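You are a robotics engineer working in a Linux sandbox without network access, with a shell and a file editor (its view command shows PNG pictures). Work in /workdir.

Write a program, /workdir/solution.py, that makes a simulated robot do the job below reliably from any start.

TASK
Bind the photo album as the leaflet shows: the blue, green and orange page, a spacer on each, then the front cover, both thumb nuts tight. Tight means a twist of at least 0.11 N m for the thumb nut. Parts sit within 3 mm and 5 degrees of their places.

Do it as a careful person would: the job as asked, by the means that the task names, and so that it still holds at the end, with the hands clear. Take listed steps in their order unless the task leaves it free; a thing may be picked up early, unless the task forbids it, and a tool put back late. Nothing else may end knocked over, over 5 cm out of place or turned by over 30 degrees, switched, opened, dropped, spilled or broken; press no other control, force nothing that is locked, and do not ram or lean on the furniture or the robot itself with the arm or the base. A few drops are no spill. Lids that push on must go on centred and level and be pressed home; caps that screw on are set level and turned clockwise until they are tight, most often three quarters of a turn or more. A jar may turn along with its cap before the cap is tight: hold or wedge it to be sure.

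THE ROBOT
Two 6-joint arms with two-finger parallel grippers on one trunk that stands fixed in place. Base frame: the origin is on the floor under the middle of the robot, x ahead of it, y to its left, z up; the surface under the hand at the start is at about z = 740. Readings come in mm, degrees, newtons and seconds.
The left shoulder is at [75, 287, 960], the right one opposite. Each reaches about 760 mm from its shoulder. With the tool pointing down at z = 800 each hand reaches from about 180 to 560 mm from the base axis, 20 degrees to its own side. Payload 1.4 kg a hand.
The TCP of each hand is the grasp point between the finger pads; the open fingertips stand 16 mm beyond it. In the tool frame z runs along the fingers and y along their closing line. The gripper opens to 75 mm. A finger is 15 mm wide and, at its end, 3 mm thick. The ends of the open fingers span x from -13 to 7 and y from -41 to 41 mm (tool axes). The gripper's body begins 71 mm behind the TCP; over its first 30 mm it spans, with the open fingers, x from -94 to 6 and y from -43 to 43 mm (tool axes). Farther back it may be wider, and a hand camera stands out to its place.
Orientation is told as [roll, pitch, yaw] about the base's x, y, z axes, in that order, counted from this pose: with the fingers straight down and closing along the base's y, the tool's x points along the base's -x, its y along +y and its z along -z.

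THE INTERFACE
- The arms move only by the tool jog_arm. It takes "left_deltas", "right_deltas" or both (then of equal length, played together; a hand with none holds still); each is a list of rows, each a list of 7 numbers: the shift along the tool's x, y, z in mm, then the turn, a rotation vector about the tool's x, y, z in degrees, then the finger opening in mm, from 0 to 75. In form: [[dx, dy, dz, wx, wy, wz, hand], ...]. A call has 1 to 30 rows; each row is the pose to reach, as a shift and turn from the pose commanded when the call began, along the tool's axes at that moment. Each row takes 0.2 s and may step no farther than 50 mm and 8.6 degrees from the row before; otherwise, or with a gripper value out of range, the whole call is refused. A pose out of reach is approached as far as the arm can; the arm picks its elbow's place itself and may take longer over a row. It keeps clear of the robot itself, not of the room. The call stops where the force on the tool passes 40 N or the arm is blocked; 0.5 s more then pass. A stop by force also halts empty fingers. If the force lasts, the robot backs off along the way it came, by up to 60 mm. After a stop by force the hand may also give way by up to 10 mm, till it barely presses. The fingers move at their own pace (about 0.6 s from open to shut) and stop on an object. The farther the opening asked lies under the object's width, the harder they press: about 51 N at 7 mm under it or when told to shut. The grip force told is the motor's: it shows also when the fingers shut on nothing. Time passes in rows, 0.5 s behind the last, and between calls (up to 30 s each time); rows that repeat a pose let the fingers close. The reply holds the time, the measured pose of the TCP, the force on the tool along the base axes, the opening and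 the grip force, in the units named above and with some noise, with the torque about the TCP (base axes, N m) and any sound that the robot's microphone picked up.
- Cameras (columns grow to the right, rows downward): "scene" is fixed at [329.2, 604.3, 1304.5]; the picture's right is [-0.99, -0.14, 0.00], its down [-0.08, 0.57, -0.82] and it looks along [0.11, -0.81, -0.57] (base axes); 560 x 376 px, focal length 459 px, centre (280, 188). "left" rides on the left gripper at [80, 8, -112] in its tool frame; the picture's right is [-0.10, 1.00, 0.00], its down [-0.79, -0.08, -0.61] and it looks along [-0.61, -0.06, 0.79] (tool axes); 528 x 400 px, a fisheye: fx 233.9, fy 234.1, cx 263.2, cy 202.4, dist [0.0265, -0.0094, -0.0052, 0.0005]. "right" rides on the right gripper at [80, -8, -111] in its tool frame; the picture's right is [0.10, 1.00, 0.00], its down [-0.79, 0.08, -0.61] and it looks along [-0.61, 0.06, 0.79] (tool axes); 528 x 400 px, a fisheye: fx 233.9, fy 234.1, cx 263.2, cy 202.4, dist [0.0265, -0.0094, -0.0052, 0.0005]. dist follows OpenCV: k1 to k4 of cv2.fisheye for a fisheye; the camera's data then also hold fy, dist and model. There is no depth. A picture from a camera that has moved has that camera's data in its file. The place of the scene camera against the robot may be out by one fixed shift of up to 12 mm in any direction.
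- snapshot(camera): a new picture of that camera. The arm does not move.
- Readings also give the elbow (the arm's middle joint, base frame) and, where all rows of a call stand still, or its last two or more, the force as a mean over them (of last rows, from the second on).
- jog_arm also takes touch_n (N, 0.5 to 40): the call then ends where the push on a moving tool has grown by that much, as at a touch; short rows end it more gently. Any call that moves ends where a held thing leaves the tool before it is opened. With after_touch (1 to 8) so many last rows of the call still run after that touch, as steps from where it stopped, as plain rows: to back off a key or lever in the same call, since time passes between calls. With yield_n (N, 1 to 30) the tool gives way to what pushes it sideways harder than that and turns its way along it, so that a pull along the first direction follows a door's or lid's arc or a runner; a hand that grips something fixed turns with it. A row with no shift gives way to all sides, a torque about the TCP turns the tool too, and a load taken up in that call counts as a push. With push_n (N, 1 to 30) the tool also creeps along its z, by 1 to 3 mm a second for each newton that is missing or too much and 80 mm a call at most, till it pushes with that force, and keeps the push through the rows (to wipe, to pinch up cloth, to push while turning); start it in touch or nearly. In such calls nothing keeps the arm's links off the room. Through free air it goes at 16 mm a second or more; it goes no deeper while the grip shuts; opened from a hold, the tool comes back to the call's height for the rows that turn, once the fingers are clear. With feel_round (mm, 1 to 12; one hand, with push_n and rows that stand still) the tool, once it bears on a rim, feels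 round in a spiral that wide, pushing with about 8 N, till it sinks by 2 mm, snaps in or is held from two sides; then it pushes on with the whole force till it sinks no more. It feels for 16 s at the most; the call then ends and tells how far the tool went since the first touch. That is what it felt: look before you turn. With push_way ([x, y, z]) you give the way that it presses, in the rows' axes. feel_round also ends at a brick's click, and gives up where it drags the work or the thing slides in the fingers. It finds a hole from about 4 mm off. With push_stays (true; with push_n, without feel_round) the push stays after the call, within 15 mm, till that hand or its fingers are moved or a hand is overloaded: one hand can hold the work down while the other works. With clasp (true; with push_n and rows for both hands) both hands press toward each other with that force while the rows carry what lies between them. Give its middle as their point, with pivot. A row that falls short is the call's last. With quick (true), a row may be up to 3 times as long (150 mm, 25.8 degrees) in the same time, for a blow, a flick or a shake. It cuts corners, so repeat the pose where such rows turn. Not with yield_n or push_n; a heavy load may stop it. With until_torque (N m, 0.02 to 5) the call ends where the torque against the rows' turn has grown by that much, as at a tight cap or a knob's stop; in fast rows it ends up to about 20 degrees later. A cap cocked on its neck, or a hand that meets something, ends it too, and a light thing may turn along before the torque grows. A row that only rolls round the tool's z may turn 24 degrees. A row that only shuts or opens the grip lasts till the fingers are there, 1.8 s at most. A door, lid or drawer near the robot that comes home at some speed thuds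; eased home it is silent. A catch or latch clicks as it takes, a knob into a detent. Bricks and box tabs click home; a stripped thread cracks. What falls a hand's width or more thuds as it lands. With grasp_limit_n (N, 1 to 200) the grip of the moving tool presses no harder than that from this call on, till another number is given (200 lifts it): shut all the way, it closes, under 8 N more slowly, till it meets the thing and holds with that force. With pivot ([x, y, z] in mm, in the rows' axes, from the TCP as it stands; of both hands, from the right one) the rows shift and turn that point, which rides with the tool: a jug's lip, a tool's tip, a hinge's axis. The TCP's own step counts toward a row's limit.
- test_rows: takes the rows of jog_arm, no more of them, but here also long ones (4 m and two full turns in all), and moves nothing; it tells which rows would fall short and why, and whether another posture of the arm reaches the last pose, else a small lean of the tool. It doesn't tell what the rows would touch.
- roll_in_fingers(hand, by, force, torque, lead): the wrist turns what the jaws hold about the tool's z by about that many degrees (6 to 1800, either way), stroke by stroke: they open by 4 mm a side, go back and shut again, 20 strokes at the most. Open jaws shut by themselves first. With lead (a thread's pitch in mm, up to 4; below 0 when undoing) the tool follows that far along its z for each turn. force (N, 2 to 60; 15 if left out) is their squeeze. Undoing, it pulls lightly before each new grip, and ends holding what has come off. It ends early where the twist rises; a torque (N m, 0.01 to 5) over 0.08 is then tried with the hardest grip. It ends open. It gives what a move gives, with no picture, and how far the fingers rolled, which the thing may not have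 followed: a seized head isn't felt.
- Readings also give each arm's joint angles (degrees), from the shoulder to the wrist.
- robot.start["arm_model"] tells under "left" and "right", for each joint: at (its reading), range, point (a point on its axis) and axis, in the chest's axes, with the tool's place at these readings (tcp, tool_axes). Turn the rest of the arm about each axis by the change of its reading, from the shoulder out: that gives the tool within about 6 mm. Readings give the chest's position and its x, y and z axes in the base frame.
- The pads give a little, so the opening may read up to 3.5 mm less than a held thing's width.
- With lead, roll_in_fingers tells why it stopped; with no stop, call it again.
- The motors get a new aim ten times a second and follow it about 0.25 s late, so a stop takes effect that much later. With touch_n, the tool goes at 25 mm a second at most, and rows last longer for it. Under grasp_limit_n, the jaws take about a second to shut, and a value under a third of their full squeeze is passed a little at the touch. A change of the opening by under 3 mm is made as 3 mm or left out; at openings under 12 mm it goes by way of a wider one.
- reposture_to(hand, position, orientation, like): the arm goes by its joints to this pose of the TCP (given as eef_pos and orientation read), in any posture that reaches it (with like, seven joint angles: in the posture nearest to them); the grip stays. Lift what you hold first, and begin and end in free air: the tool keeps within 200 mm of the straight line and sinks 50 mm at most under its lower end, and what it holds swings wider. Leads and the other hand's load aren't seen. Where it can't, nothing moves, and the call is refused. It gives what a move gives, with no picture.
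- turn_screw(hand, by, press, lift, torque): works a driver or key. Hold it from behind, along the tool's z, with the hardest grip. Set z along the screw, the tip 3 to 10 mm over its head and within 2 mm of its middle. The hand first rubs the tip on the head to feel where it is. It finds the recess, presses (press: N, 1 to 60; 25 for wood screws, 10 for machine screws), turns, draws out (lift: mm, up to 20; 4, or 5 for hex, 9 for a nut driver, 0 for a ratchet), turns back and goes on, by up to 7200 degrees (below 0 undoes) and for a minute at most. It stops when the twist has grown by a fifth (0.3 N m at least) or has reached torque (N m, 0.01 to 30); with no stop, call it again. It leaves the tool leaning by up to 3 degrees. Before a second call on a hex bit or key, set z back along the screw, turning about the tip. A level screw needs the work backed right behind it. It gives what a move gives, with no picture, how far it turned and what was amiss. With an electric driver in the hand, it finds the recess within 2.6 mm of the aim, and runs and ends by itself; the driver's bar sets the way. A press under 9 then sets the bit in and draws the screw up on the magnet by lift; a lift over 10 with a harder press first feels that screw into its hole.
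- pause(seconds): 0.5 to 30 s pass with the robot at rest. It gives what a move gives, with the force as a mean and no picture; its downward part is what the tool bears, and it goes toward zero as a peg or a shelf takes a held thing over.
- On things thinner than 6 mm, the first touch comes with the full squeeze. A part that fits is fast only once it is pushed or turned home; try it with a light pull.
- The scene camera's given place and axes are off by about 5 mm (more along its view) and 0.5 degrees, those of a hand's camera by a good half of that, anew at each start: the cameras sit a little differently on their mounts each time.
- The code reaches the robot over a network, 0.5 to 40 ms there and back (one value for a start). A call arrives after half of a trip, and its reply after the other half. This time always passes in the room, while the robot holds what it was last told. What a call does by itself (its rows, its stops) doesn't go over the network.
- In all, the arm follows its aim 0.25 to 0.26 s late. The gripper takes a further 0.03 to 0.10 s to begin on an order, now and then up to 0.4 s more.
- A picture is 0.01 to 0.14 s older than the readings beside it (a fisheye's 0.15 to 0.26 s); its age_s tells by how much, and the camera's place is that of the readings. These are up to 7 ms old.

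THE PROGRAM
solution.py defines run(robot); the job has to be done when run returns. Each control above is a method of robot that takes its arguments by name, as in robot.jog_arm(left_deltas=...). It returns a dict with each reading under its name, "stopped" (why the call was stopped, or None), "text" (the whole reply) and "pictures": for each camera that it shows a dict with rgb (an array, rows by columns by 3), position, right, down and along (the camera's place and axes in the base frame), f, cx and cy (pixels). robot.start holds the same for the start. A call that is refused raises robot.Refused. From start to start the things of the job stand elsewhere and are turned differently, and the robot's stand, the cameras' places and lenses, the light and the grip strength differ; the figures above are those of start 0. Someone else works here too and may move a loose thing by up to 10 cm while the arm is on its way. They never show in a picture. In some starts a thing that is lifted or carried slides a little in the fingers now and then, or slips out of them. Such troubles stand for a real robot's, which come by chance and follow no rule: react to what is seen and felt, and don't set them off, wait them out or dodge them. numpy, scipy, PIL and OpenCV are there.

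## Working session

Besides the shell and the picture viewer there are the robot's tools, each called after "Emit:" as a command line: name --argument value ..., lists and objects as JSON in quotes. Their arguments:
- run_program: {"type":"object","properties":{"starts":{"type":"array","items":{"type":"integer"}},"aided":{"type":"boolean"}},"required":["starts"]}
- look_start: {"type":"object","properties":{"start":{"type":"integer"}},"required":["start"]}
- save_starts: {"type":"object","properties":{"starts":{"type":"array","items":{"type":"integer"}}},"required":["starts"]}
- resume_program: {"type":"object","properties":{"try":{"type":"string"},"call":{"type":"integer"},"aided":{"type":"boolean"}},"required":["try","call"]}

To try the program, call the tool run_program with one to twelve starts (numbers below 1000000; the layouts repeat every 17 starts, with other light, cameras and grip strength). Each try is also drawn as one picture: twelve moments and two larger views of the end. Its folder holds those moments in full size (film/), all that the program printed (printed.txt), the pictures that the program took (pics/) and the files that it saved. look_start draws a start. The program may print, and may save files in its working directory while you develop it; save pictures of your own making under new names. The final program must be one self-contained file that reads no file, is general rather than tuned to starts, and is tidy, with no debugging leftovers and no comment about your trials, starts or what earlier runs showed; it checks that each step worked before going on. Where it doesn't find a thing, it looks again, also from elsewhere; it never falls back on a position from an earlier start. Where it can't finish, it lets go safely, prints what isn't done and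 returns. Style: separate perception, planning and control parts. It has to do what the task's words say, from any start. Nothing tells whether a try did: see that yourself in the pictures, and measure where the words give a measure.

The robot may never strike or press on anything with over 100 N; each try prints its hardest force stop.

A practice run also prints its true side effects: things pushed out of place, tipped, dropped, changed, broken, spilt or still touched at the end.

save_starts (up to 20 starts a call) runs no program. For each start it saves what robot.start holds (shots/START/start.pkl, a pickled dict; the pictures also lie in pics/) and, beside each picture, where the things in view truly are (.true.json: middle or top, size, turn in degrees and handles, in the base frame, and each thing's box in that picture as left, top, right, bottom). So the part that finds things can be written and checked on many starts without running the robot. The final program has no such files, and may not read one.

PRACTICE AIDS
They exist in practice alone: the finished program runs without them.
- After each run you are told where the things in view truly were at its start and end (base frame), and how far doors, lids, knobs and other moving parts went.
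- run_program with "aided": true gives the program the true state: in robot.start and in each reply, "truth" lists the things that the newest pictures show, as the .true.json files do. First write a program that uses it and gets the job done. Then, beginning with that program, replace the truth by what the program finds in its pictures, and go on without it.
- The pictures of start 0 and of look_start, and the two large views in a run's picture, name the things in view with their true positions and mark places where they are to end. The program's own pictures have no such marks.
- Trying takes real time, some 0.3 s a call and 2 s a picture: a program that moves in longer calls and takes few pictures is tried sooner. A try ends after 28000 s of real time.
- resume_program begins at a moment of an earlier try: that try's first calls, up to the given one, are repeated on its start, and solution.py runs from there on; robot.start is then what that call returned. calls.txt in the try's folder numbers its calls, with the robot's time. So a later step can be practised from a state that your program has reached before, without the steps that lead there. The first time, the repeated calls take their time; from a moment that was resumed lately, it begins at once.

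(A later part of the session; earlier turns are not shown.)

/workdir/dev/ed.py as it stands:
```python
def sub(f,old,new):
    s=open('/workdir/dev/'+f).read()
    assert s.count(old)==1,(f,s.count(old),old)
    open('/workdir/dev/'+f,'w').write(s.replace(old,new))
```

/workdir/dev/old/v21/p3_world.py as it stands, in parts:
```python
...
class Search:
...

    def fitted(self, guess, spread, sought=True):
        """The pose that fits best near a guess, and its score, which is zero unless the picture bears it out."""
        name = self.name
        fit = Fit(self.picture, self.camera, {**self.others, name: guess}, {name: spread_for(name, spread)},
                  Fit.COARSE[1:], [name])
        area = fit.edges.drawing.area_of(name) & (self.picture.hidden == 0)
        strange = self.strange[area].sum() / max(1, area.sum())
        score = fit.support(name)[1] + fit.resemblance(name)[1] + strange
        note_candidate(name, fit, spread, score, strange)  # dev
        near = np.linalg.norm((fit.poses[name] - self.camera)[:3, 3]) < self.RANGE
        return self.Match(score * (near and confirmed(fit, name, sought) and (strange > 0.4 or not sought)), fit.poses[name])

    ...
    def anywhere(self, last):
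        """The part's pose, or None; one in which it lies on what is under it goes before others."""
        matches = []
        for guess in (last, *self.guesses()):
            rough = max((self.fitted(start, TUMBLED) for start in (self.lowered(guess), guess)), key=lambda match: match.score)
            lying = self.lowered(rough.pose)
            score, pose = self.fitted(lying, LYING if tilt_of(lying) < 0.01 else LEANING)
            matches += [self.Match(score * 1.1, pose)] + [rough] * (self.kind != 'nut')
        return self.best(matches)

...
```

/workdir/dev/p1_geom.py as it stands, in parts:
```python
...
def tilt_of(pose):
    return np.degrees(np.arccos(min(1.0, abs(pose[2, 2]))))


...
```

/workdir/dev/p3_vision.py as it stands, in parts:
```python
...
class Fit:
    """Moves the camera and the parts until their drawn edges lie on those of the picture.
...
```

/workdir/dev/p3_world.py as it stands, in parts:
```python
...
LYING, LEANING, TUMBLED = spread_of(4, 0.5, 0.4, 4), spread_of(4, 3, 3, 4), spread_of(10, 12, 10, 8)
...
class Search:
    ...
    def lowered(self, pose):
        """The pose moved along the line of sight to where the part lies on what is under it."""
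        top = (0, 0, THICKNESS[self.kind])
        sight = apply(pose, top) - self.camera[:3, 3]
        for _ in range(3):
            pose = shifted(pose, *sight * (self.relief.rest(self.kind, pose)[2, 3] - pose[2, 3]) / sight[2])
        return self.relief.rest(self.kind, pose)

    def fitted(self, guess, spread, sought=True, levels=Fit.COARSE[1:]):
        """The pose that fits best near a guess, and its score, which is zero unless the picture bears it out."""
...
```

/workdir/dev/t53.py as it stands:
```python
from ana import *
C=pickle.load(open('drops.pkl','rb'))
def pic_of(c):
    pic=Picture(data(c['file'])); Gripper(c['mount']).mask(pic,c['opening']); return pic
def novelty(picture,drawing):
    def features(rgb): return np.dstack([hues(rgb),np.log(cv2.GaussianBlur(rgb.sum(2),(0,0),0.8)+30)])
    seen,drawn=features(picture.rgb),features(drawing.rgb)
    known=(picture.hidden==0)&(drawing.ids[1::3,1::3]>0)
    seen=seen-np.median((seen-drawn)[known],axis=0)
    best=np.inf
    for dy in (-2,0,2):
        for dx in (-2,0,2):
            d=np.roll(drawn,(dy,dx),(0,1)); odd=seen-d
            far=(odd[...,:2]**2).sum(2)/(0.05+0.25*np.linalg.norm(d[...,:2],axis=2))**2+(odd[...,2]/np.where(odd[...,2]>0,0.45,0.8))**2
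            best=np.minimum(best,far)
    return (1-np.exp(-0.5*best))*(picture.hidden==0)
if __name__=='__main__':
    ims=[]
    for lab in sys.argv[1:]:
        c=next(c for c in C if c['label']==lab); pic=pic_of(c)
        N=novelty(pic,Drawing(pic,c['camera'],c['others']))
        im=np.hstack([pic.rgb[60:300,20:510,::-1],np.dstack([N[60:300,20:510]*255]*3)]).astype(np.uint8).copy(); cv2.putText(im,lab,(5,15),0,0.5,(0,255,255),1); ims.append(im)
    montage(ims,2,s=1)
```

```bash
cd /workdir/dev && cp old/v21/p2_model.py . && cat p3_world.py
```

```text
# ======================================================================
# Perception: finding the things and keeping track of them
# ======================================================================

def spread_of(level, height=0.01, tilt=0.01, yaw=0.01):
    return np.array([level, level, height, tilt, tilt, yaw])


CAMERA_NEAR, CAMERA_FAR = spread_of(3, 3, 1, 1), spread_of(15, 15, 4, 4)
LYING, LEANING, TUMBLED = spread_of(4, 0.5, 0.4, 4), spread_of(4, 3, 3, 4), spread_of(10, 12, 10, 8)
STACKED, THREADED = spread_of(0.8, 0.2, 0.2, 0.8), spread_of(0.7, 3, 1.5, 1)
GRIPPED, BETWEEN_BLOCKS = spread_of(1, 1, 2, 2), spread_of(0.8, yaw=0.6)

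# For each kind, the least that a picture must offer: edge samples in view, their support for a part
# that is being followed, and their support and the likeness of the colours for a part that is sought.
Proof = namedtuple('Proof', 'count followed sought pattern')
PROOFS = {
    'back': Proof(30, 0.4, 0.55, 0.7), 'front': Proof(70, 0.38, 0.45, 0.75),
    'blue': Proof(70, 0.4, 0.48, 0.73), 'green': Proof(70, 0.4, 0.48, 0.73), 'orange': Proof(70, 0.4, 0.48, 0.73),
    'spacer': Proof(25, 0.35, 0.46, 0.68), 'nut': Proof(10, 0.25, 0.45, 0.55),
}


def spread_for(name, spread):
    """A nut shows too little for its tilt or turn to be told, and its height only where a post holds it."""
    if kind_of(name) != 'nut':
        return spread
    return spread_of(0.3, 3) if spread is THREADED else spread_of(spread[0])


def confirmed(fit, name, sought=False):
    """Whether the picture bears out a part where the fit has put it."""
    proof = PROOFS[kind_of(name)]
    (count, support), (hue, pattern) = fit.support(name), fit.resemblance(name)
    if count < proof.count or (hue < 0.4 and name != 'back'):
        return False
    return support >= proof.sought and pattern >= proof.pattern if sought else support >= proof.followed


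class Relief:
    """How high the known things stand, anywhere on the table."""

    def __init__(self, poses):
        self.board = poses['board']
        self.plan = Plan(self.board[:3, 3], (300, 460), 2.0)
        self.drawing = Drawing(self.plan, np.eye(4), poses)

    def under(self, points):
        return self.drawing.height_at(self.plan.project(points))

    def rest(self, kind, pose):
        """The pose in which a part would come to lie if it were lowered from about this pose."""
        flat, points = flat_pose(*pose[:2, 3], 0, yaw_of(pose)), footprint(kind, -1.5)
        heights = self.under(apply(flat, points))
        if kind == 'nut':
            return shifted(flat, z=heights[np.linalg.norm(points, axis=1) < 5].max())
        solid = np.linalg.norm(points[:, None] - HOLES.get(kind, POSTS), axis=2).min(1) > 5
        slope_x, slope_y, z = linprog((0, 0, 1), -(points[solid] + (0, 0, 1)), -heights[solid],
                                      bounds=[(-1, 1), (-1, 1), (0, None)]).x
        return flat @ pose_of(turn(np.degrees(np.arctan([slope_y, -slope_x, 0]))), (0, 0, z))


def find_board(picture, camera, layout):
    """The pose of the board, on which things lie as in `layout`, if the camera is where it is thought to be."""
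    plan = Plan((430, 0, MAT_Z + 4), (330, 620), 5)
    for _, x, y, yaw in plan.candidates(picture, camera, layout, np.arange(-32, 33, 4), (300, 360), TABLE):
        board = flat_pose(x, y, MAT_Z, yaw)
        poses = {name: board @ pose for name, pose in layout.items()}
        fit = Fit(picture, camera, poses, {'camera': CAMERA_FAR}, Fit.WIDE)
        count, support = fit.support(*layout)
        if count > 400 and support > 0.45:
            return camera @ inverse(fit.camera) @ board
    return None


class Search:
    """Seeks one part in a picture, in what the other things leave unexplained."""
    Match = namedtuple('Match', 'score pose')
    ZONE = (-30, 0, 430, 770)  # middle and size, in the board's frame
    RANGE = 400.0
    LEAST_GAIN = 0.05  # by which a drawing with the part has to be more like the picture than one without it

    def __init__(self, picture, camera, others, name):
        self.picture, self.camera, self.others, self.name, self.kind = picture, camera, others, name, kind_of(name)
        self.relief, self.without_part = Relief(others), Drawing(picture, camera, others)
        zone = np.zeros_like(picture.hidden)
        border = np.insert(along_outline(rectangle(*self.ZONE), 20, 0)[0], 2, 0, 1)
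        cv2.fillPoly(zone, [np.int32(picture.project(apply(inverse(camera) @ others['board'], border)))], 1)
        self.bare = copy(picture)
        if self.kind == 'nut':
            self.bare.rgb = without_glare(picture.rgb, distance_to(self.without_part.rgb.min(2) > 140) > 1)
        strange = strangeness(self.bare, self.without_part) * zone
        for twin in others:
            if kind_of(twin) == self.kind:
                strange[distance_to(self.without_part.area_of(twin)) < 2] = 0
        self.bare.rgb = np.float32(MAT + (self.bare.rgb - MAT) * strange[..., None] ** 2)

    def planes(self):
        """(frame, half size) of the planes that the part may lie in: level, or aslant over the album."""
        middle, size = self.others['board'] @ flat_pose(*self.ZONE[:2], 0), np.divide(self.ZONE[2:], 2)
        yield shifted(middle, z=KIT[self.name][2]), size
        yield shifted(middle, z=38), size
        if self.kind != 'nut':
            for slant, pivot in (((22, 0, 0), (0, 64, 52)), ((-22, 0, 0), (0, 64, 52)),
                                 ((0, 20, 0), (0, 0, 45)), ((0, -20, 0), (0, 0, 45))):
                yield self.others.get('back', middle) @ pose_of(turn(slant), pivot), (190, 190)

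    def guesses(self):
        """Poses at which what is strange in the picture looks much like the part."""
        step, period, radius = {'nut': (1.5, 10, 16), 'spacer': (2.0, 180, 62)}.get(self.kind, (3.0, 360, 100))
        found = []
        for frame, size in self.planes():
            candidates = Plan((0, 0, THICKNESS[self.kind]), size, step).candidates(
                self.bare, inverse(frame) @ self.camera, {self.name: np.eye(4)}, np.arange(0, period, 10), (radius, radius), MAT)
            found += [(score, frame @ flat_pose(x, y, 0, yaw)) for score, x, y, yaw in candidates]
        return [pose for _, pose in sorted(found, key=lambda guess: -guess[0])[:10]]

    def lowered(self, pose):
        """The pose moved along the line of sight to where the part lies on what is under it."""
        top = (0, 0, THICKNESS[self.kind])
        sight = apply(pose, top) - self.camera[:3, 3]
        for _ in range(3):
            pose = shifted(pose, *sight * (self.relief.rest(self.kind, pose)[2, 3] - pose[2, 3]) / sight[2])
        return self.relief.rest(self.kind, pose)

    def fitted(self, guess, spread, sought=True, levels=Fit.COARSE[1:]):
        """The pose that fits best near a guess, and its score, which is zero unless the picture bears it out."""
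        name = self.name
        fit = Fit(self.picture, self.camera, {**self.others, name: guess}, {name: spread_for(name, spread)},
                  levels, [name])
        pose, pattern = fit.poses[name], fit.resemblance(name)[1]
        gain = pattern - fit.resemblance(name, self.without_part)[1]
        note_candidate(name, fit, spread, fit.support(name)[1] + pattern, gain)  # dev
        near = np.linalg.norm((pose - self.camera)[:3, 3]) < self.RANGE
        underside = apply(pose, footprint(self.kind))
        sunk = np.mean(self.relief.under(underside) > underside[:, 2] + 8) > 0.25
        valid = near and not sunk and confirmed(fit, name, sought) and (gain > self.LEAST_GAIN or not sought)
        return self.Match(valid * (fit.support(name)[1] + pattern), pose)

    def on_posts(self, goal, expected):
        """The part's pose if it is threaded on the posts at any height above `goal`, or None."""
        heights = np.arange(0, POST_TOP - ALBUM[self.name][2] + 2, 4.5)
        matches = [self.fitted(shifted(goal, z=z), THREADED, sought=not expected) for z in heights]
        return self.best(match for match in matches if np.abs(hole_misses(self.kind, match.pose, goal)[:, :2]).max() < 2)

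    def anywhere(self, last):
        """The part's pose, or None; one in which it lies on what is under it goes before others."""
        matches = []
        for guess in (last, *self.guesses()):
            rough = max((self.fitted(start, TUMBLED) for start in (self.lowered(guess), guess)), key=lambda match: match.score)
            matches += [rough] * (self.kind != 'nut')
            for lying, levels in ((self.lowered(guess), Fit.COARSE[2:]), (self.lowered(rough.pose), Fit.COARSE[1:])):
                score, pose = self.fitted(lying, LYING if tilt_of(lying) < 0.01 else LEANING, levels=levels)
                matches.append(self.Match(score * 1.1, pose))
        return self.best(matches)

    def best(self, matches):
        score, pose = max(matches, key=lambda match: match.score, default=(0, None))
        return pose if score > 0 else None


class Scene:
    """Where the things are. The `unsure` ones have to be sought before a hand goes for them."""

    def __init__(self):
        self.poses = {name: flat_pose(*place) for name, place in KIT.items()}
        self.unsure, self.stacked = set(KIT) - {'board'}, []
        self.held = self.in_hand = self.as_gripped = None
        self.slid = False

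    def layout(self):
        return {name: inverse(self.poses['board']) @ pose for name, pose in self.poses.items()}

    def place_board(self, pose):
        board = flat_pose(pose[0, 3], pose[1, 3], MAT_Z, yaw_of(pose))
        self.poses = {name: board @ on_board for name, on_board in self.layout().items()}

    def without(self, name):
        return {other: pose for other, pose in self.poses.items() if other != name}

    def goal(self, name):
        back = self.poses['back']
        return flat_pose(back[0, 3], back[1, 3], MAT_Z, yaw_of(back)) @ flat_pose(*ALBUM[name])

    def on_posts(self, name):
        """Whether a part is threaded on. A nut goes on only a little way, and cannot stand on a tip by itself."""
        if name not in ALBUM:
            return False
        misses = hole_misses(kind_of(name), self.poses[name], self.goal(name))
        depth = POST_TOP - ALBUM[name][2] - misses[:, 2].max()
        least = 1.8 if kind_of(name) != 'nut' else 0.8 if name == self.held else -3.0
        return np.linalg.norm(misses[:, :2], axis=1).max() < 2.8 and depth > least

    def height(self, name):
        """How far a part's holes are above their places."""
        return hole_misses(kind_of(name), self.poses[name], self.goal(name))[:, 2].max()

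    def in_place(self, name):
        return self.on_posts(name) and (kind_of(name) == 'nut' or -3.0 < self.height(name) < 1.8)

    def spread_at_rest(self, name):
        """How far a part that is not held may be from its noted pose."""
        return THREADED if self.on_posts(name) else LYING if tilt_of(self.poses[name]) < 0.01 else LEANING

    def put(self, name, pose):
        """Notes a part's pose; one that lies nearly flat on what is under it is taken to do so exactly."""
        self.poses[name] = pose
        if name != self.held:
            underside = apply(pose, footprint(kind_of(name), -3))
            level = Relief(self.without(name)).under(underside).max()
            if np.abs(underside[:, 2] - level).max() < 2.4:
                self.poses[name] = flat_pose(pose[0, 3], pose[1, 3], level, yaw_of(pose))

    def seen_from(self, arm):
        """The held part's pose in the tool's frame. The fingers centre a nut better than a picture tells."""
        pose = inverse(arm.pose) @ self.poses[self.held]
        return shifted(pose, y=-pose[1, 3]) if kind_of(self.held) == 'nut' else pose

    def hold(self, name, arm):
        self.held, self.slid = name, False
        self.in_hand = self.as_gripped = self.seen_from(arm)

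    def note_grip(self, arm):
        seen = self.seen_from(arm)
        slip = difference(seen, self.as_gripped)
        if np.linalg.norm(slip[:3]) > 1.8 or np.linalg.norm(slip[3:]) > 2.5:
            say('SLID', slip)  # dev
            self.as_gripped, self.slid = seen, True
        self.in_hand = self.as_gripped if kind_of(self.held) == 'nut' else seen

    def follow(self, arm):
        """Carries the held part along with the arm's readings."""
        if self.held:
            self.poses[self.held] = arm.pose @ self.in_hand

    def seek(self, picture, camera, name):
        """Looks for a part on the posts, then where it was last seen and everywhere else; tells if it is found."""
        search = Search(picture, camera, self.without(name), name)
        pose = search.on_posts(self.goal(name), self.on_posts(name)) if name in ALBUM else None
        if pose is None:
            pose = search.anywhere(self.poses[name])
        if pose is not None:
            say('found', name, pose[:3, 3], yaw_of(pose), tilt_of(pose), 'moved', difference(pose, self.poses[name]))  # dev
            self.put(name, pose)
            self.unsure.remove(name)
        return pose is not None

    def compare(self, picture, arm, spreads, needed, sought):
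        """Fits the arm's camera and the parts in `spreads` to a picture, more widely if the room or a `needed`
        part does not match at once. Gives the room's support, the fit, and the parts that it does not bear out."""
        room = [name for name in self.poses
                if name != self.held and (name in (*spreads, 'board', 'back') or name not in self.unsure)]
        poses = {name: self.poses[name] for name in room}
        if self.held:
            poses[self.held] = arm.pose @ self.as_gripped
        first, results = Fit.MEDIUM if arm.bias.knows(arm.joints) else Fit.COARSE, []
        for levels, camera_spread, slack in ((first, CAMERA_NEAR, 1), (Fit.WIDE, CAMERA_FAR, 4)):
            free = {'camera': camera_spread, **dict.fromkeys(self.stacked, STACKED)}
            free.update({name: spread_for(name, spread) * (slack if name in needed and spread is not THREADED else 1)
                         for name, spread in spreads.items()})
            fit = Fit(picture, arm.camera, poses, free, levels, held=self.held)
            count, support = fit.support(*room)
            unseen = {name for name in spreads if not confirmed(fit, name, sought)}
            report_look(self, arm, fit, spreads, needed, unseen, count, support)  # dev
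            results.append((support if count > 150 else 0.0, fit, unseen))
            if results[-1][0] > 0.46 and not unseen.intersection(needed):
                break
        return max(results, key=lambda result: result[0] - 0.1 * len(result[2].intersection(needed)))

    def update(self, picture, arm, spreads, needed=(), sought=False):
        """Keeps what a picture bears out of the arm's pose, the held part and the parts in `spreads`;
        gives the names of the parts that it does not bear out."""
        self.poses.update({name: self.goal(name) for name in self.stacked})
        if self.held:
            spreads = {**spreads, self.held: GRIPPED}
        support, fit, unseen = self.compare(picture, arm, spreads, needed, sought)
        if support < 0.38:
            board = find_board(picture, arm.camera, self.layout())
            if board is not None and np.linalg.norm((board - self.poses['board'])[:3, 3]) < 50:
                arm.bias.learn(arm.joints, self.poses['board'] @ inverse(board) @ arm.camera, arm.gripper.mount)
                support, fit, unseen = self.compare(picture, arm, spreads, needed, sought)
        if support < 0.38:
            self.unsure.add('board')
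            raise Trouble('the board is not where it was')
        arm.bias.learn(arm.joints, fit.camera, arm.gripper.mount)
        for name in spreads.keys() - unseen:
            self.put(name, fit.poses[name])
        if self.held and self.held not in unseen:
            self.note_grip(arm)
        self.follow(arm)
        return unseen
```

```bash
cd /workdir/dev && cat p7_job.py
```

```text
# ======================================================================
# Control: the job
# ======================================================================

class Job:
    ATTEMPTS = 10
    ATTEMPTS = 6  # dev
    VIEW_HEIGHT = 170.0
    TWIST = 0.2  # N m; well over what counts as tight, since the reading is coarse

    def __init__(self, robot):
        self.robot = robot
        self.arms = [Arm(robot, 'left'), Arm(robot, 'right')]
        self.scene = Scene()
        self.tried, self.searches = {name: [] for name in ALBUM}, dict.fromkeys(KIT, 0)
        self.turned = {'nut1': 0.0, 'nut2': 0.0}

    # ---- the order of work

    def steps(self):
        """(what is to be done, the method that tries it once and tells whether it is done, its subject)"""
        steps = [('find the kit', self.find_kit, None)]
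        steps += [(f'calibrate the {arm.side} hand', self.calibrate, arm) for arm in self.arms]
        for name in ALBUM:
            steps.append((f'put on {name}', self.put_on, name))
            if kind_of(name) == 'nut':
                steps.append((f'tighten {name}', self.tighten, name))
        return steps + [('try nut1 once more', self.tighten, 'nut1')]

    def run(self, steps):
        while steps and self.persist(*steps[0]):
            steps.pop(0)
            checkpoint(self, len(steps))  # dev
        for arm in sorted(self.arms, key=lambda arm: arm is not self.arm):
            try:
                arm.park()
            except Trouble as trouble:
                print(f'Could not park: {trouble}')
        print('Not done: ' + ', '.join(step[0] for step in steps) if steps else 'The album is bound.')

    def persist(self, what, method, subject):
        for _ in range(self.ATTEMPTS):
            say('=====', what)  # dev
            try:
                if method(subject):
                    return True
            except Trouble as trouble:
                print(f'Trying to {what}: {trouble}')
                self.let_go()
        return False

    def let_go(self):
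        """Frees the working hand and lifts it clear; a part in mid-air is put down first."""
        arm, scene = self.arm, self.scene
        try:
            arm.set_grip(arm.grip)
            scene.follow(arm)
            if scene.held and arm.opening > 6 and not scene.on_posts(scene.held):
                arm.rise()
                self.put_down(nearest_rest(arm, scene), guided=False)
        except Trouble as trouble:
            print(f'Putting down: {trouble}')
        if scene.held:
            scene.follow(arm)
            scene.unsure.add(scene.held)
            scene.held = None
        try:
            arm.set_grip(min(75.0, max(arm.grip, arm.opening + 12)))
            arm.rise()
        except Trouble as trouble:
            print(f'Letting go: {trouble}')

    # ---- looking

    def use(self, arm):
        for other in self.arms:
            if other is not arm:
                other.park()
        self.arm = arm
        return arm

    def view(self, arms, point, height):
        arm, tool = plan_view(arms, point, height)
        self.use(arm).grip = 75.0
        arm.move(raised(arm.pose), raised(tool), tool)

    def look(self, name=None, spread=LYING, posts=False):
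        """Takes a picture, which has to bear out the part named and any large one that is held."""
        scene = self.scene
        if scene.held and self.arm.opening < 6:
            raise Trouble(f'{scene.held} has left the fingers')
        spreads = {} if name is None else {name: spread}
        needed = [*spreads] + ([scene.held] if scene.held and kind_of(scene.held) != 'nut' else [])
        if posts:
            spreads['back'] = BETWEEN_BLOCKS
            needed += ['back'] if scene.held and not scene.stacked else []
        for missing in scene.update(self.arm.picture(), self.arm, spreads, needed).intersection(needed):
            scene.unsure.add(missing)
            raise Trouble(f'{missing} is not where it should be')

    def find_kit(self, _):
        """Places the board by the pictures of the start, or else by new ones."""
        boards = {}
        for arm in self.arms:
            picture = Picture(self.robot.start['pictures'][arm.side])
            arm.gripper.mask(picture, arm.opening, margin=8)
            board = find_board(picture, picture.told_pose, self.scene.layout())
            if board is not None:
                boards[arm] = board
        if not boards:
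            return self.find_board()
        mean = np.mean([(*board[:2, 3], MAT_Z, yaw_of(board)) for board in boards.values()], axis=0)
        self.scene.place_board(flat_pose(*mean))
        for arm, board in boards.items():
            arm.bias.learn(arm.joints, flat_pose(*mean) @ inverse(board) @ arm.camera, arm.gripper.mount)
        return True

    def find_board(self):
        for point in ((430, 0), (400, -160), (400, 160), (520, 0)):
            self.view(self.arms, point, 220.0)
            board = find_board(self.arm.picture(), self.arm.camera, self.scene.layout())
            if board is not None:
                self.scene.place_board(board)
                self.scene.unsure = set(self.scene.poses) - {'board', *self.scene.stacked}
                return True
        raise Trouble('the board is not in view')

    def calibrate(self, arm):
        """Surveys the kit with a hand's camera, and measures how that camera sits by the fingers in its pictures."""
        scene = self.scene
        self.make_sure('board')
        self.view([arm], scene.poses['back'][:3, 3] + (50, 0, 0), self.VIEW_HEIGHT)
        scene.unsure &= scene.update(arm.picture(), arm, dict.fromkeys(scene.unsure, LYING), sought=True)
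        self.view([arm], scene.poses['back'][:3, 3], 75.0)
        views = []
        for opening in (75.0, 40.0, 20.0):
            arm.set_grip(opening)
            views.append((arm.picture(), arm.opening))
        share = arm.gripper.calibrate(views)
        say('calibration', share, difference(arm.gripper.mount, arm.gripper.told_mount))  # dev
        if share < 0.4:
            arm.gripper.mount = arm.gripper.told_mount
            raise Trouble('the fingers do not show clearly')
        self.look()
        return True

    def make_sure(self, name):
        """Seeks a thing from several sides, unless its place is known."""
        scene = self.scene
        if name not in scene.unsure:
            return
        if name == 'board':
            self.find_board()
            return
        self.searches[name] += 1
        for point in search_points(scene, name, self.searches[name] - 1):
            try:
                self.view(self.arms, point, self.VIEW_HEIGHT - 30)
            except Trouble as trouble:
                print(f'Looking for {name}: {trouble}')
                continue
            picture = self.arm.picture()
            scene.update(picture, self.arm, {})
            if scene.seek(picture, self.arm.camera, name):
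                return
        raise Trouble(f'{name} is nowhere in view')

    # ---- moving the parts

    def put_on(self, name):
        scene = self.scene
        for thing in ('board', 'back', name):
            self.make_sure(thing)
        if not scene.in_place(name):
            carry, direct = plan_carry(self.arms, scene, name, self.tried[name])
            self.tried[name].append(carry)
            say('carry', carry.arm.side, carry.cost, 'direct' if direct else 'relay', carry.end[:3, 3], yaw_of(carry.end), 'lean', tilt_of(carry.grasp), 'heading', heading_of(scene.poses[name] @ carry.grasp), heading_of(carry.end @ carry.grasp))  # dev
            self.use(carry.arm)
            self.take(name, carry.grasp)
            if not direct:
                self.put_down(carry.end)
                self.tried[name].clear()
                return False
            self.thread(inverse(scene.goal(name)) @ carry.end)
        if scene.in_place(name) and kind_of(name) != 'nut':
            scene.stacked.append(name)
        return scene.in_place(name)

    def reach_for(self, name, tool):
        """Brings the open fingers round a part, by sight: first to above the pose that `tool` gives, then down."""
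        arm, spread = self.arm, self.scene.spread_at_rest(name)
        via = [raised(arm.pose), raised(tool())]
        for above, tolerance in ((25.0, 4.5), (0.0, 1.5)):
            for _ in range(4):
                arm.settle(shifted(tool(), z=above), via)
                self.look(name, spread)
                via, miss = (), difference(arm.pose, shifted(tool(), z=above))
                say('grasp miss', miss)  # dev
                if np.abs(miss[:3]).max() < tolerance:
                    break
            else:
                raise Trouble(f'the fingers do not get round {name}')

    def take(self, name, grasp):
        arm, scene, kind = self.arm, self.scene, kind_of(name)
        width = HANDLES[kind].width
        cramped = hindered(Relief(scene.without(name)), kind, scene.poses[name] @ grasp, FINGER_ROOM)
        arm.grip = width + (LEAST_ROOM if cramped and not scene.on_posts(name) else FINGER_ROOM)
        self.reach_for(name, lambda: scene.poses[name] @ grasp)
        arm.set_grip(0.0)
        say('closed', arm.opening)  # dev
        if not width - 5 < arm.opening < width + 1.5:
            scene.unsure.add(name)
            raise Trouble(f'the grip on {name} is {arm.opening:.0f} mm wide')
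        self.look(None if kind == 'nut' else name, scene.spread_at_rest(name))
        scene.hold(name, arm)

    def holding(self, pose):
        """The tool's pose that brings the held part to a pose."""
        return pose @ inverse(self.scene.in_hand)

    def bring_over(self, pose):
        """Carries the held part, level and high over all else, and comes down to a pose in free air."""
        arm, scene, tool = self.arm, self.scene, self.holding(pose)
        arm.rise()
        scene.follow(arm)
        here = scene.poses[scene.held]
        level = raised(self.holding(flat_pose(*here[:3, 3], yaw_of(here))))
        start = level if tilt_of(here) > 8 and arm.bias.strain(level) < np.inf else raised(arm.pose)
        arm.settle(tool, via=[start, raised(tool)])

    def release(self, pose, spread):
        """Opens the fingers, lifts the hand, and looks whether the part lies at the pose."""
        arm, scene, name = self.arm, self.scene, self.scene.held
        arm.set_grip(HANDLES[kind_of(name)].width + 14)
        scene.held, scene.poses[name] = None, pose
        arm.rise()
        self.look(name, spread, posts=spread is THREADED)

    def put_down(self, place, guided=True):
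        self.bring_over(shifted(place, z=8))
        if guided:
            self.look()
        self.arm.sink(self.holding(shifted(place, z=-1)))
        self.release(place, LYING)

    def thread(self, way_round):
        """Puts the held part on the posts, slides it home and lets go; a nut gets its first quarter turn."""
        arm, scene, name = self.arm, self.scene, self.scene.held

        def target(height):
            return shifted(scene.goal(name) @ way_round, z=height)

        if not scene.on_posts(name):
            self.start_on_posts(target, POST_TOP - ALBUM[name][2])
        if kind_of(name) == 'nut':
            arm.move(*[self.holding(target(3.0) @ flat_pose(0, 0, 0, -turned)) for turned in range(15, 91, 15)])
            self.turned[name] = 0.0
            self.release(target(4.0), THREADED)
        else:
            self.slide_down(target)
            self.release(target(0.0), THREADED)
        say('placed', hole_misses(kind_of(name), scene.poses[name], scene.goal(name)).ravel())  # dev

    def start_on_posts(self, target, tips):
        """Sets the held part's holes over the posts' tips by sight, and lowers it on to them."""
        arm, scene, name = self.arm, self.scene, self.scene.held
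        for reach in (2.5, 3.0, 3.5):
            self.bring_over(shifted(target(tips + 10), *step_aside(scene, kind_of(name), self.holding(target(0)))))
            self.look(posts=True)
            for _ in range(4):
                arm.settle(self.holding(target(tips + 3)))
                self.look()
                misses = hole_misses(kind_of(name), scene.poses[name], target(tips))
                say('holes', misses.ravel(), 'slid', difference(scene.in_hand, scene.as_gripped))  # dev
                if np.linalg.norm(misses[:, :2], axis=1).max() < 0.8:
                    break
            if kind_of(name) == 'nut' and scene.slid:
                raise Trouble(f'{name} has slid in the fingers')
            arm.sink(self.holding(target(tips - 5)), pace=1.0)
            self.look()
            say('in', hole_misses(kind_of(name), scene.poses[name], target(tips)).ravel())  # dev
            if not scene.on_posts(name):
                self.wiggle(target(tips - 4), reach)
                self.look()
                say('in after wiggle', hole_misses(kind_of(name), scene.poses[name], target(tips)).ravel())  # dev
            if scene.on_posts(name):
                return
        raise Trouble(f'{name} does not go on')

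    def slide_down(self, target):
        """Lowers the held part along the posts in short steps, and works it loose where it catches."""
        arm, scene, name = self.arm, self.scene, self.scene.held
        catches = 0
        while scene.height(name) > 1.2:
            wanted = max(-1.5, scene.height(name) - 12)
            arm.sink(self.holding(target(wanted)))
            scene.follow(arm)
            if wanted < 0 or scene.height(name) > wanted + 3.5:
                self.look()
            say('down', wanted, hole_misses(kind_of(name), scene.poses[name], target(0)).ravel(), arm.force)  # dev
            if scene.height(name) > max(1.2, wanted + 3.5):
                catches += 1
                if catches > 5:
                    raise Trouble(f'{name} sticks on the posts')
                self.wiggle(target(max(-2.0, scene.height(name) - 4)), 2.5 + 0.5 * catches)
                self.look()
                say('CAUGHT', catches, hole_misses(kind_of(name), scene.poses[name], target(0)).ravel())  # dev

    def wiggle(self, pose, reach):
        """Moves the held part to and fro about a pose that lies a little deeper than it has got."""
        phases = np.linspace(0, 4 * np.pi, 25)
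        steps = [(reach * np.sin(a), reach * np.sin(1.5 * a), 0, 0, 0, 0.4 * reach * np.sin(2.5 * a)) for a in phases]
        self.arm.send(self.arm.aims_for([self.holding(nudged(pose, np.array(step))) for step in steps]))

    # ---- tightening

    def tighten(self, name):
        scene = self.scene
        for thing in ('board', 'back', name):
            self.make_sure(thing)
        if not scene.on_posts(name):
            self.put_on(name)
            return False
        turning = plan_turning(self.arms, scene.goal(name))
        say('turning', turning.arm.side, turning.lean, turning.first, turning.last)  # dev
        arm = self.use(turning.arm)
        arm.grip = HANDLES['nut'].width + FINGER_ROOM
        self.reach_for(name, lambda: turning.tool(turning.first))
        tight = self.screw(name, turning)
        arm.set_grip(HANDLES['nut'].width + 12)
        arm.rise()
        scene.poses[name] = shifted(scene.goal(name), z=max(0.0, 1 - self.turned[name] / NUT_RUN) * 4)
        self.look(name, THREADED)
        say('nut', tight, self.turned[name], hole_misses('nut', scene.poses[name], scene.goal(name)).ravel())  # dev
        return tight and (scene.height(name) < 2.0 or self.turned[name] > 0.8 * NUT_RUN)

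    def screw(self, name, turning):
        """Runs a nut down with quick strokes, and pulls it up slowly once it resists; tells if it got tight."""
        arm, width = self.arm, HANDLES['nut'].width
        resists = True
        for _ in range(40):
            if not resists:
                stroke = turning.arc(turning.first, turning.last, 18)
                resists = arm.swing(stroke, 0.0, expected='torque', until_torque=0.12)
                say('stroke', resists, heading_of(arm.pose), arm.opening, arm.twist, truth_of('nut'))  # dev
            elif self.pull_up(turning):
                return True
            else:
                resists = False
            self.turned[name] += turning.first - heading_of(arm.pose)
            if not width - 5 < arm.opening < width + 1.5:
                raise Trouble('the fingers have lost the nut')
            arm.swing(turning.arc(heading_of(arm.pose), turning.first, 22), width + 10)
        return False

    def pull_up(self, turning):
        """Turns a nut in small steps till the twist, less that of the empty hand, is enough or shows it loose."""
        arm, idle, twists = self.arm, [], []
        for heading in (turning.first - 6, turning.first - 12):
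            arm.move(turning.tool(heading))
            idle.append(arm.twist)
        arm.set_grip(0.0)
        for heading in np.arange(turning.first - 20, turning.last, -8):
            arm.move(turning.tool(heading))
            twists.append(arm.twist - np.mean(idle))
            if len(twists) > 1 and min(twists[-2:]) > self.TWIST - 0.04 and np.mean(twists[-2:]) > self.TWIST:
                say('tight', np.array(idle), np.array(twists))  # dev
                return True
            if len(twists) > 4 and np.mean(twists[-3:]) < 0.06:
                break
        say('loose', np.array(idle), np.array(twists))  # dev
        return False


def run(robot):
    job = Job(robot)
    job.run(job.steps())
```

```bash
cd /workdir/dev && export OMP_NUM_THREADS=1 OPENBLAS_NUM_THREADS=1 && python - <<'E'
from ed import sub
sub('p3_world.py', "def fitted(self, guess, spread, sought=True, levels=Fit.COARSE[1:]):", "def fitted(self, guess, spread, sought=True):")
sub('p3_world.py', "                  levels, [name])\n", "                  Fit.COARSE[1:], [name])\n")
sub('p3_world.py', """            matches += [rough] * (self.kind != 'nut')
            for lying, levels in ((self.lowered(guess), Fit.COARSE[2:]), (self.lowered(rough.pose), Fit.COARSE[1:])):
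                score, pose = self.fitted(lying, LYING if tilt_of(lying) < 0.01 else LEANING, levels=levels)
                matches.append(self.Match(score * 1.1, pose))
""", """            lying = self.lowered(rough.pose)
            score, pose = self.fitted(lying, LYING if tilt_of(lying) < 0.01 else LEANING)
            matches += [self.Match(score * 1.1, pose)] + [rough] * (self.kind != 'nut')
""")
E
cat t51.py; cat t52.py; cat p1_geom.py p2_model.py
```

```text
from t53 import *
import multiprocessing as mp
QUIET[0]=True
def one(c):
    name=c['name']; scene=Scene(); scene.poses={**c['others'],name:c['last']}; scene.unsure={name}
    pic=pic_of(c); CANDS.clear(); t0=time.time()
    ok=scene.seek(pic,c['camera'],name); dt=time.time()-t0
    err=lambda pose:apply(pose,(0,0,c['height']/2))-c['centre']
    out=[(stats,np.linalg.norm(err(pose)),thr,pose) for nm,pose,stats,thr,st in CANDS]
    p=scene.poses[name]
    u=pic.project(apply(inverse(c['camera']),c['centre']))
    return c['label'],name,c['n'],c['tilt'],(err(p),tilt_of(p),wrap(yaw_of(p)-c['yaw'],180)) if ok else None,out,dt,bool(pic.shows(u))
if __name__=='__main__':
    cv2.setNumThreads(0)
    sel=[c for c in C if len(sys.argv)<2 or c['label'] in sys.argv or kind_of(c['name']) in sys.argv]
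    with mp.Pool(2) as p: R=p.map(one,sel,1)
    pickle.dump(R,open('seek.pkl','wb'))
import pickle,sys,numpy as np
R=pickle.load(open('seek.pkl','rb')); f=lambda v:' '.join(f'{x:.2f}' if abs(x)<1.01 else f'{x:.0f}' for x in v)
ok=0; G=[]
for label,name,n,tilt,res,out,dt,shown in R:
    good=[o for o in out if o[1]<4]; bad=[o for o in out if o[1]>=15 and o[0][0]>=10]
    key=lambda o:o[0][1]+o[0][3]+o[0][4]
    g=max(good,key=key) if good else None; b=max(bad,key=key) if bad else None
    fine=res is not None and np.linalg.norm(res[0])<3.5
    ok+=fine
    if not fine or 'all' in sys.argv: print(label,name,'vis' if shown else 'HID','t',tilt,'|',None if res is None else (res[0].round().tolist(),round(res[1]),round(res[2])),'| good',None if g is None else f(g[0]),'| bad',None if b is None else (f(b[0]),round(b[1])),f'{dt:.0f}s')
print(ok,'of',len(R))
from collections import namedtuple
from copy import copy
from functools import cache
from itertools import product

import cv2
import numpy as np
from scipy.optimize import linprog
from scipy.spatial.transform import Rotation


class Trouble(Exception):
    """A step did not work out."""


# ======================================================================
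# Geometry helpers (poses are 4 x 4 matrices, mm and degrees)
# ======================================================================

def pose_of(rotation=np.eye(3), position=(0.0, 0.0, 0.0)):
    pose = np.eye(4)
    pose[:3, :3], pose[:3, 3] = rotation, position
    return pose


def turn(rotvec):
    return cv2.Rodrigues(np.radians(np.array(rotvec, float)))[0]


def rotvec_of(rotation):
    return Rotation.from_matrix(rotation[:3, :3]).as_rotvec(degrees=True)


def flat_pose(x, y, z, yaw=0.0):
    return pose_of(turn([0, 0, yaw]), (x, y, z))


def inverse(pose):
    return pose_of(pose[:3, :3].T, -pose[:3, :3].T @ pose[:3, 3])


def apply(pose, points):
    return np.asarray(points, float) @ pose[:3, :3].T + pose[:3, 3]


def nudged(pose, step):
    """The pose shifted by step[:3] and turned about its own origin by step[3:] (outer axes)."""
    return pose_of(turn(step[3:]) @ pose[:3, :3], pose[:3, 3] + step[:3])


def difference(pose, origin):
    """The step for which nudged(origin, step) is pose."""
    return np.r_[pose[:3, 3] - origin[:3, 3], rotvec_of(pose[:3, :3] @ origin[:3, :3].T)]


def shifted(pose, x=0.0, y=0.0, z=0.0):
    return pose_of(pose[:3, :3], pose[:3, 3] + (x, y, z))


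def yaw_of(pose):
    return np.degrees(np.arctan2(pose[1, 0], pose[0, 0]))


def tilt_of(pose):
    return np.degrees(np.arccos(min(1.0, abs(pose[2, 2]))))


def wrap(angle, period=360.0):
    return (angle + period / 2) % period - period / 2


TOOL_DOWN = np.diag([-1.0, 1.0, -1.0])


def tool_rotation(roll, pitch, yaw):
    return Rotation.from_euler('xyz', [roll, pitch, yaw], degrees=True).as_matrix() @ TOOL_DOWN


def heading_of(tool):
    return yaw_of(tool @ pose_of(TOOL_DOWN))


# ======================================================================
# The kit: shapes and colours. A part's frame lies in the middle of its
# underside, x away from the robot and y towards the bound edge.
# ======================================================================

TABLE_Z, MAT_Z = 740.0, 749.0
POST_X = 33.0
POST_TOP = 52.0
NUT_RUN = 2060.0  # degrees in which a nut goes down the 4 mm from the thread's start to the cover
THICKNESS = {'back': 4, 'blue': 3, 'green': 3, 'orange': 3, 'front': 4, 'spacer': 9, 'nut': 12}
SIZE = {'back': (110, 150), 'blue': (106, 146), 'green': (106, 146), 'orange': (106, 146), 'front': (110, 150),
        'spacer': (106, 18), 'nut': (20, 20)}
BOARD_SIZE = (290, 620)
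RACKS, RACK_HEIGHT = ((78, 10), (78, 215), (-72, 215), (78, -180)), 7.0

MAT, GRID, RIM, TABLE = (112, 118, 132), (134, 140, 152), (220, 195, 150), (85, 83, 83)
MAROON, CREAM, WOOD = (115, 35, 45), (245, 242, 228), (195, 155, 105)
BLOCK, BRASS, DULL_BRASS, GOLD = (120, 82, 60), (175, 125, 30), (110, 75, 15), (220, 185, 100)
KNOB, WHITE, DARK = (220, 210, 198), (235, 232, 228), (22, 18, 18)
BLUE, GREEN, ORANGE = (58, 112, 178), (78, 145, 70), (205, 120, 48)


def rectangle(x, y, size_x, size_y):
    return np.array([(-1, -1), (1, -1), (1, 1), (-1, 1)]) * (size_x / 2, size_y / 2) + (x, y)


def circle(x, y, radius, corners=24, phase=0.0):
    angle = np.radians(phase) + np.arange(corners) * 2 * np.pi / corners
    return np.c_[x + radius * np.cos(angle), y + radius * np.sin(angle)]


def rounded_square(x, y, side, radius):
    arc = circle(0, 0, radius)
    signs = [(1, 1), (-1, 1), (-1, -1), (1, -1)]
    return np.vstack([np.roll(arc, -6 * k, 0)[:7] + np.multiply(s, side / 2 - radius) + (x, y)
                      for k, s in enumerate(signs)])


def heart(x, y, width):
    t = np.linspace(0, 2 * np.pi, 40, endpoint=False)
    up = 13 * np.cos(t) - 5 * np.cos(2 * t) - 2 * np.cos(3 * t) - np.cos(4 * t)
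    return np.c_[up, 16 * np.sin(t) ** 3] * width / 32 + (x, y)


def along_outline(outline, spacing, offset):
    """Points along a closed outline, about `spacing` apart, with their directions."""
    points, directions = [], []
    for a, b in zip(outline, np.roll(outline, -1, 0)):
        length = np.linalg.norm(b - a)
        count = max(1, round(length / spacing))
        points.append(a + np.outer((np.arange(count) + offset) / count, b - a))
        directions.append(np.tile((b - a) / length, (count, 1)))
    return np.vstack(points), np.vstack(directions)


class Shape:
    """A solid as a pile of flat painted faces, with sample points on the edges worth tracking.

    A sample is `fine` if a blurred picture does not show it, and `shiny` if its colours cannot be foretold.
    `wall` is the height of a plain side that drops from it, or (below zero) rises from it."""
    SAMPLE = np.dtype([('point', float, 3), ('tangent', float, 3), ('length', float), ('paint', int),
                       ('fine', bool), ('shiny', bool), ('wall', float)])

    def __init__(self):
        self.faces, self.paint_of, self.colours, self.heights = [], [], [], []
        self.samples = np.zeros(0, self.SAMPLE)

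    def paint(self, outline, levels, colour):
        corners = along_outline(outline, 8.0, 0.0)[0]
        self.faces += [np.c_[corners, np.full(len(corners), z)] for z in levels]
        self.paint_of += [len(self.colours)] * len(levels)
        self.colours.append(colour)
        self.heights.append(max(levels))

    def track(self, points, tangents, **marks):
        samples = np.zeros(len(points), self.SAMPLE)
        for field, value in dict(marks, point=points, tangent=tangents, paint=len(self.colours) - 1).items():
            samples[field] = value
        self.samples = np.r_[self.samples, samples]

    def track_outline(self, outline, z, spacing, **marks):
        points, tangents = along_outline(outline, spacing, 0.5)
        every = max(1, round(spacing / np.linalg.norm(np.diff(points, axis=0), axis=1).mean()))
        self.track(np.insert(points, 2, z, 1)[::every], np.insert(tangents, 2, 0, 1)[::every], length=spacing, **marks)

    def face(self, outline, z, colour, spacing=None, **marks):
        self.paint(outline, [z], colour)
        if spacing:
            self.track_outline(outline, z, spacing, **marks)

    def sides(self, outline, foot, top, colour):
        self.paint(outline, np.linspace(foot, top - 0.01, int(np.ceil((top - foot) / 1.5)) + 1), colour)

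    def prism(self, outline, foot, top, colour, spacing, side=None, **marks):
        self.sides(outline, foot, top, np.multiply(colour, 0.8) if side is None else side)
        if spacing and side is None:
            self.track_outline(outline, foot, spacing, wall=foot - top, fine=True)
        self.face(outline, top, colour, spacing, wall=top - foot if side is None else 0, **marks)

    def rod(self, outline, foot, top, colour, spacing):
        """An upright piece of bright metal, known by its flanks."""
        self.sides(outline, foot, top, colour)
        points = [(x, y, z) for x, y in outline for z in np.arange(foot + spacing / 2, top, spacing)]
        self.track(points, (0, 0, 1), length=spacing, fine=True, shiny=True)


def board_shape():
    shape = Shape()
    shape.sides(rectangle(0, 0, *BOARD_SIZE), -9, -1, np.multiply(RIM, 0.8))
    shape.face(rectangle(0, 0, *BOARD_SIZE), -1, RIM, spacing=6, wall=8)
    shape.face(rectangle(0, 0, 278, 608), 0, MAT, spacing=6)
    for k in range(-5, 6):
        shape.face(rectangle(25.4 * k, 0, 0.6, 606), 0.01, GRID, spacing=16, fine=True)
    for k in range(-11, 12):
        shape.face(rectangle(0, 25.4 * k, 276, 0.6), 0.01, GRID, spacing=16, fine=True)
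    for sx in (-1, 1):
        for sy in (-1, 1):
            corner = np.array([(37.5, 75.5), (55.5, 75.5), (55.5, 57.5), (63.5, 57.5), (63.5, 83.5), (37.5, 83.5)])
            shape.prism(corner * (sx, sy) + (-70, 10), 0, 3, BLOCK, spacing=4, fine=True)
    for x, y in RACKS:
        for offset in (40, -45):
            shape.prism(rectangle(x, y + offset, 70, 8), 0, RACK_HEIGHT, BLOCK, spacing=4, fine=True)
    return shape


def back_shape():
    shape = Shape()
    shape.prism(rectangle(0, 0, 110, 150), 0, 4, MAROON, spacing=None)
    shape.face(rectangle(0, -11, 100.6, 118.8), 4.02, CREAM, spacing=4)
    for x in (-POST_X, POST_X):
        shape.rod(circle(x, 64, 2.4, 12), 4, 43, DULL_BRASS, spacing=4)
        shape.rod(circle(x, 64, 2.0, 12), 43, POST_TOP - 0.5, GOLD, spacing=2)
        shape.track_outline(circle(x, 64, 2.0, 12), POST_TOP - 0.5, 1.0, fine=True, shiny=True)
    return shape


def page_shape(colour, photos, knob):
    shape = Shape()
    shape.prism(rectangle(0, 0, 106, 146), 0, 3, colour, spacing=4)
    for x in (-POST_X, POST_X):
        shape.face(circle(x, 64, 3.0), 3.02, DARK, spacing=1.5, fine=True)
    for y in np.linspace(38.1, -61.6, 14):
        shape.face(circle(-42.55, y + 0.08, 1.4, 12), 3.02, WHITE, spacing=2.2, fine=True)
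    for x in (-10.6, -19.2, -27.8):
        shape.face(rectangle(x, -42.4, 1.0, 38.5), 3.02, WHITE, spacing=8, fine=True)
    for x, y, size_x, size_y, tint in ((26.5, 24, 34.2, 40.1, photos[0]), (26, -34.2, 44.2, 62.3, photos[1])):
        shape.face(rectangle(x, y, size_x, size_y), 3.02, WHITE, spacing=6, fine=True)
        shape.face(rectangle(x, y, size_x - 2, size_y - 2), 3.04, tint)
    shape.prism(knob, 3, 12, KNOB, side=(140, 105, 70), spacing=3)
    return shape


def front_shape():
    shape = Shape()
    shape.prism(rectangle(0, 0, 110, 150), 0, 4, MAROON, spacing=4)
    for x in (-POST_X, POST_X):
        shape.face(circle(x, 64, 3.0), 4.02, DARK, spacing=1.5, fine=True)
    shape.face(rectangle(-0.05, -13.65, 93.5, 108.8), 4.2, GOLD, spacing=4, fine=True)
    shape.face(rectangle(-0.05, -13.65, 91.5, 106.8), 4.22, MAROON)
    shape.prism(heart(8.5, -8, 38), 4, 15, (225, 190, 145), side=(130, 90, 50), spacing=3)
    return shape


def spacer_shape():
    shape = Shape()
    shape.prism(rectangle(0, 0, 106, 18), 0, 9, WOOD, spacing=3)
    for x in (-POST_X, POST_X):
        shape.face(circle(x, 0, 3.0), 9.02, DARK, spacing=1.5, fine=True)
    return shape


def nut_shape():
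    shape = Shape()
    shape.sides(circle(0, 0, 6), 0, 3, DULL_BRASS)
    shape.sides(circle(0, 0, 10), 3, 12, DULL_BRASS)
    shape.track_outline(circle(0, 0, 10), 3, 2.5, shiny=True)
    shape.face(circle(0, 0, 10), 12, BRASS, spacing=2.5, shiny=True)
    shape.face(circle(0, 0, 2.5), 12.02, DARK, spacing=1.3, fine=True, shiny=True)
    return shape


SHAPES = {
    'board': board_shape(), 'back': back_shape(), 'front': front_shape(),
    'blue': page_shape(BLUE, ((90, 120, 135), (160, 200, 215)), circle(-12, -4, 13)),
    'green': page_shape(GREEN, ((80, 95, 80), (100, 125, 125)), rounded_square(-12, -4, 24.5, 4)),
    'orange': page_shape(ORANGE, ((130, 170, 110), (95, 45, 55)), circle(-12, -4, 15, 6, 30)),
    'spacer': spacer_shape(), 'nut': nut_shape(),
}

# Where the kit is laid out on the board, in the board's frame.
KIT = {
    'board': (0, 0, 0), 'back': (-70, 10, 0), 'blue': (78, 10, 7), 'green': (78, 215, 7), 'orange': (-72, 215, 7),
    'front': (78, -180, 7), 'spacer1': (-70, -125, 0), 'spacer2': (-70, -175, 0), 'spacer3': (-70, -225, 0),
    'nut1': (-105, -285, 0), 'nut2': (-45, -285, 0),
}

# Where each part belongs, in the back cover's frame and in the order of work.
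ALBUM = {
    'blue': (0, 0, 4), 'spacer1': (0, 64, 7), 'green': (0, 0, 16), 'spacer2': (0, 64, 19), 'orange': (0, 0, 28),
    'spacer3': (0, 64, 31), 'front': (0, 0, 40), 'nut1': (-POST_X, 64, 44), 'nut2': (POST_X, 64, 44),
}
POSTS = np.array([(-POST_X, 64, 0), (POST_X, 64, 0)])
HOLES = {'blue': POSTS, 'green': POSTS, 'orange': POSTS, 'front': POSTS,
         'spacer': POSTS - (0, 64, 0), 'nut': np.zeros((1, 3))}


def kind_of(name):
    return name.rstrip('123')


def footprint(kind, margin=0.0):
    """Points that cover a part's underside and a margin round it."""
    x, y = (np.linspace(-half, half, int(half / 1.5) + 2) for half in np.divide(SIZE[kind], 2) + margin)
    return np.array([(a, b, 0) for a in x for b in y])


def hole_misses(kind, pose, target):
    """From where a part's holes would be at the target to where they are, whichever way round is nearer."""
    holes, wanted = apply(pose, HOLES[kind]), apply(target, HOLES[kind])
    ways = (holes - wanted, holes[::-1] - wanted) if kind == 'spacer' else (holes - wanted,)
    return min(ways, key=np.linalg.norm)
```

```bash
cd /workdir/dev && export OMP_NUM_THREADS=1 OPENBLAS_NUM_THREADS=1 && (python t51.py && python t52.py) > o1.txt 2>&1; cat o1.txt
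```

```text
Still running in the background as job /tmp/bash_jobs.1000/52fb867a4609 (pid 9415).
```

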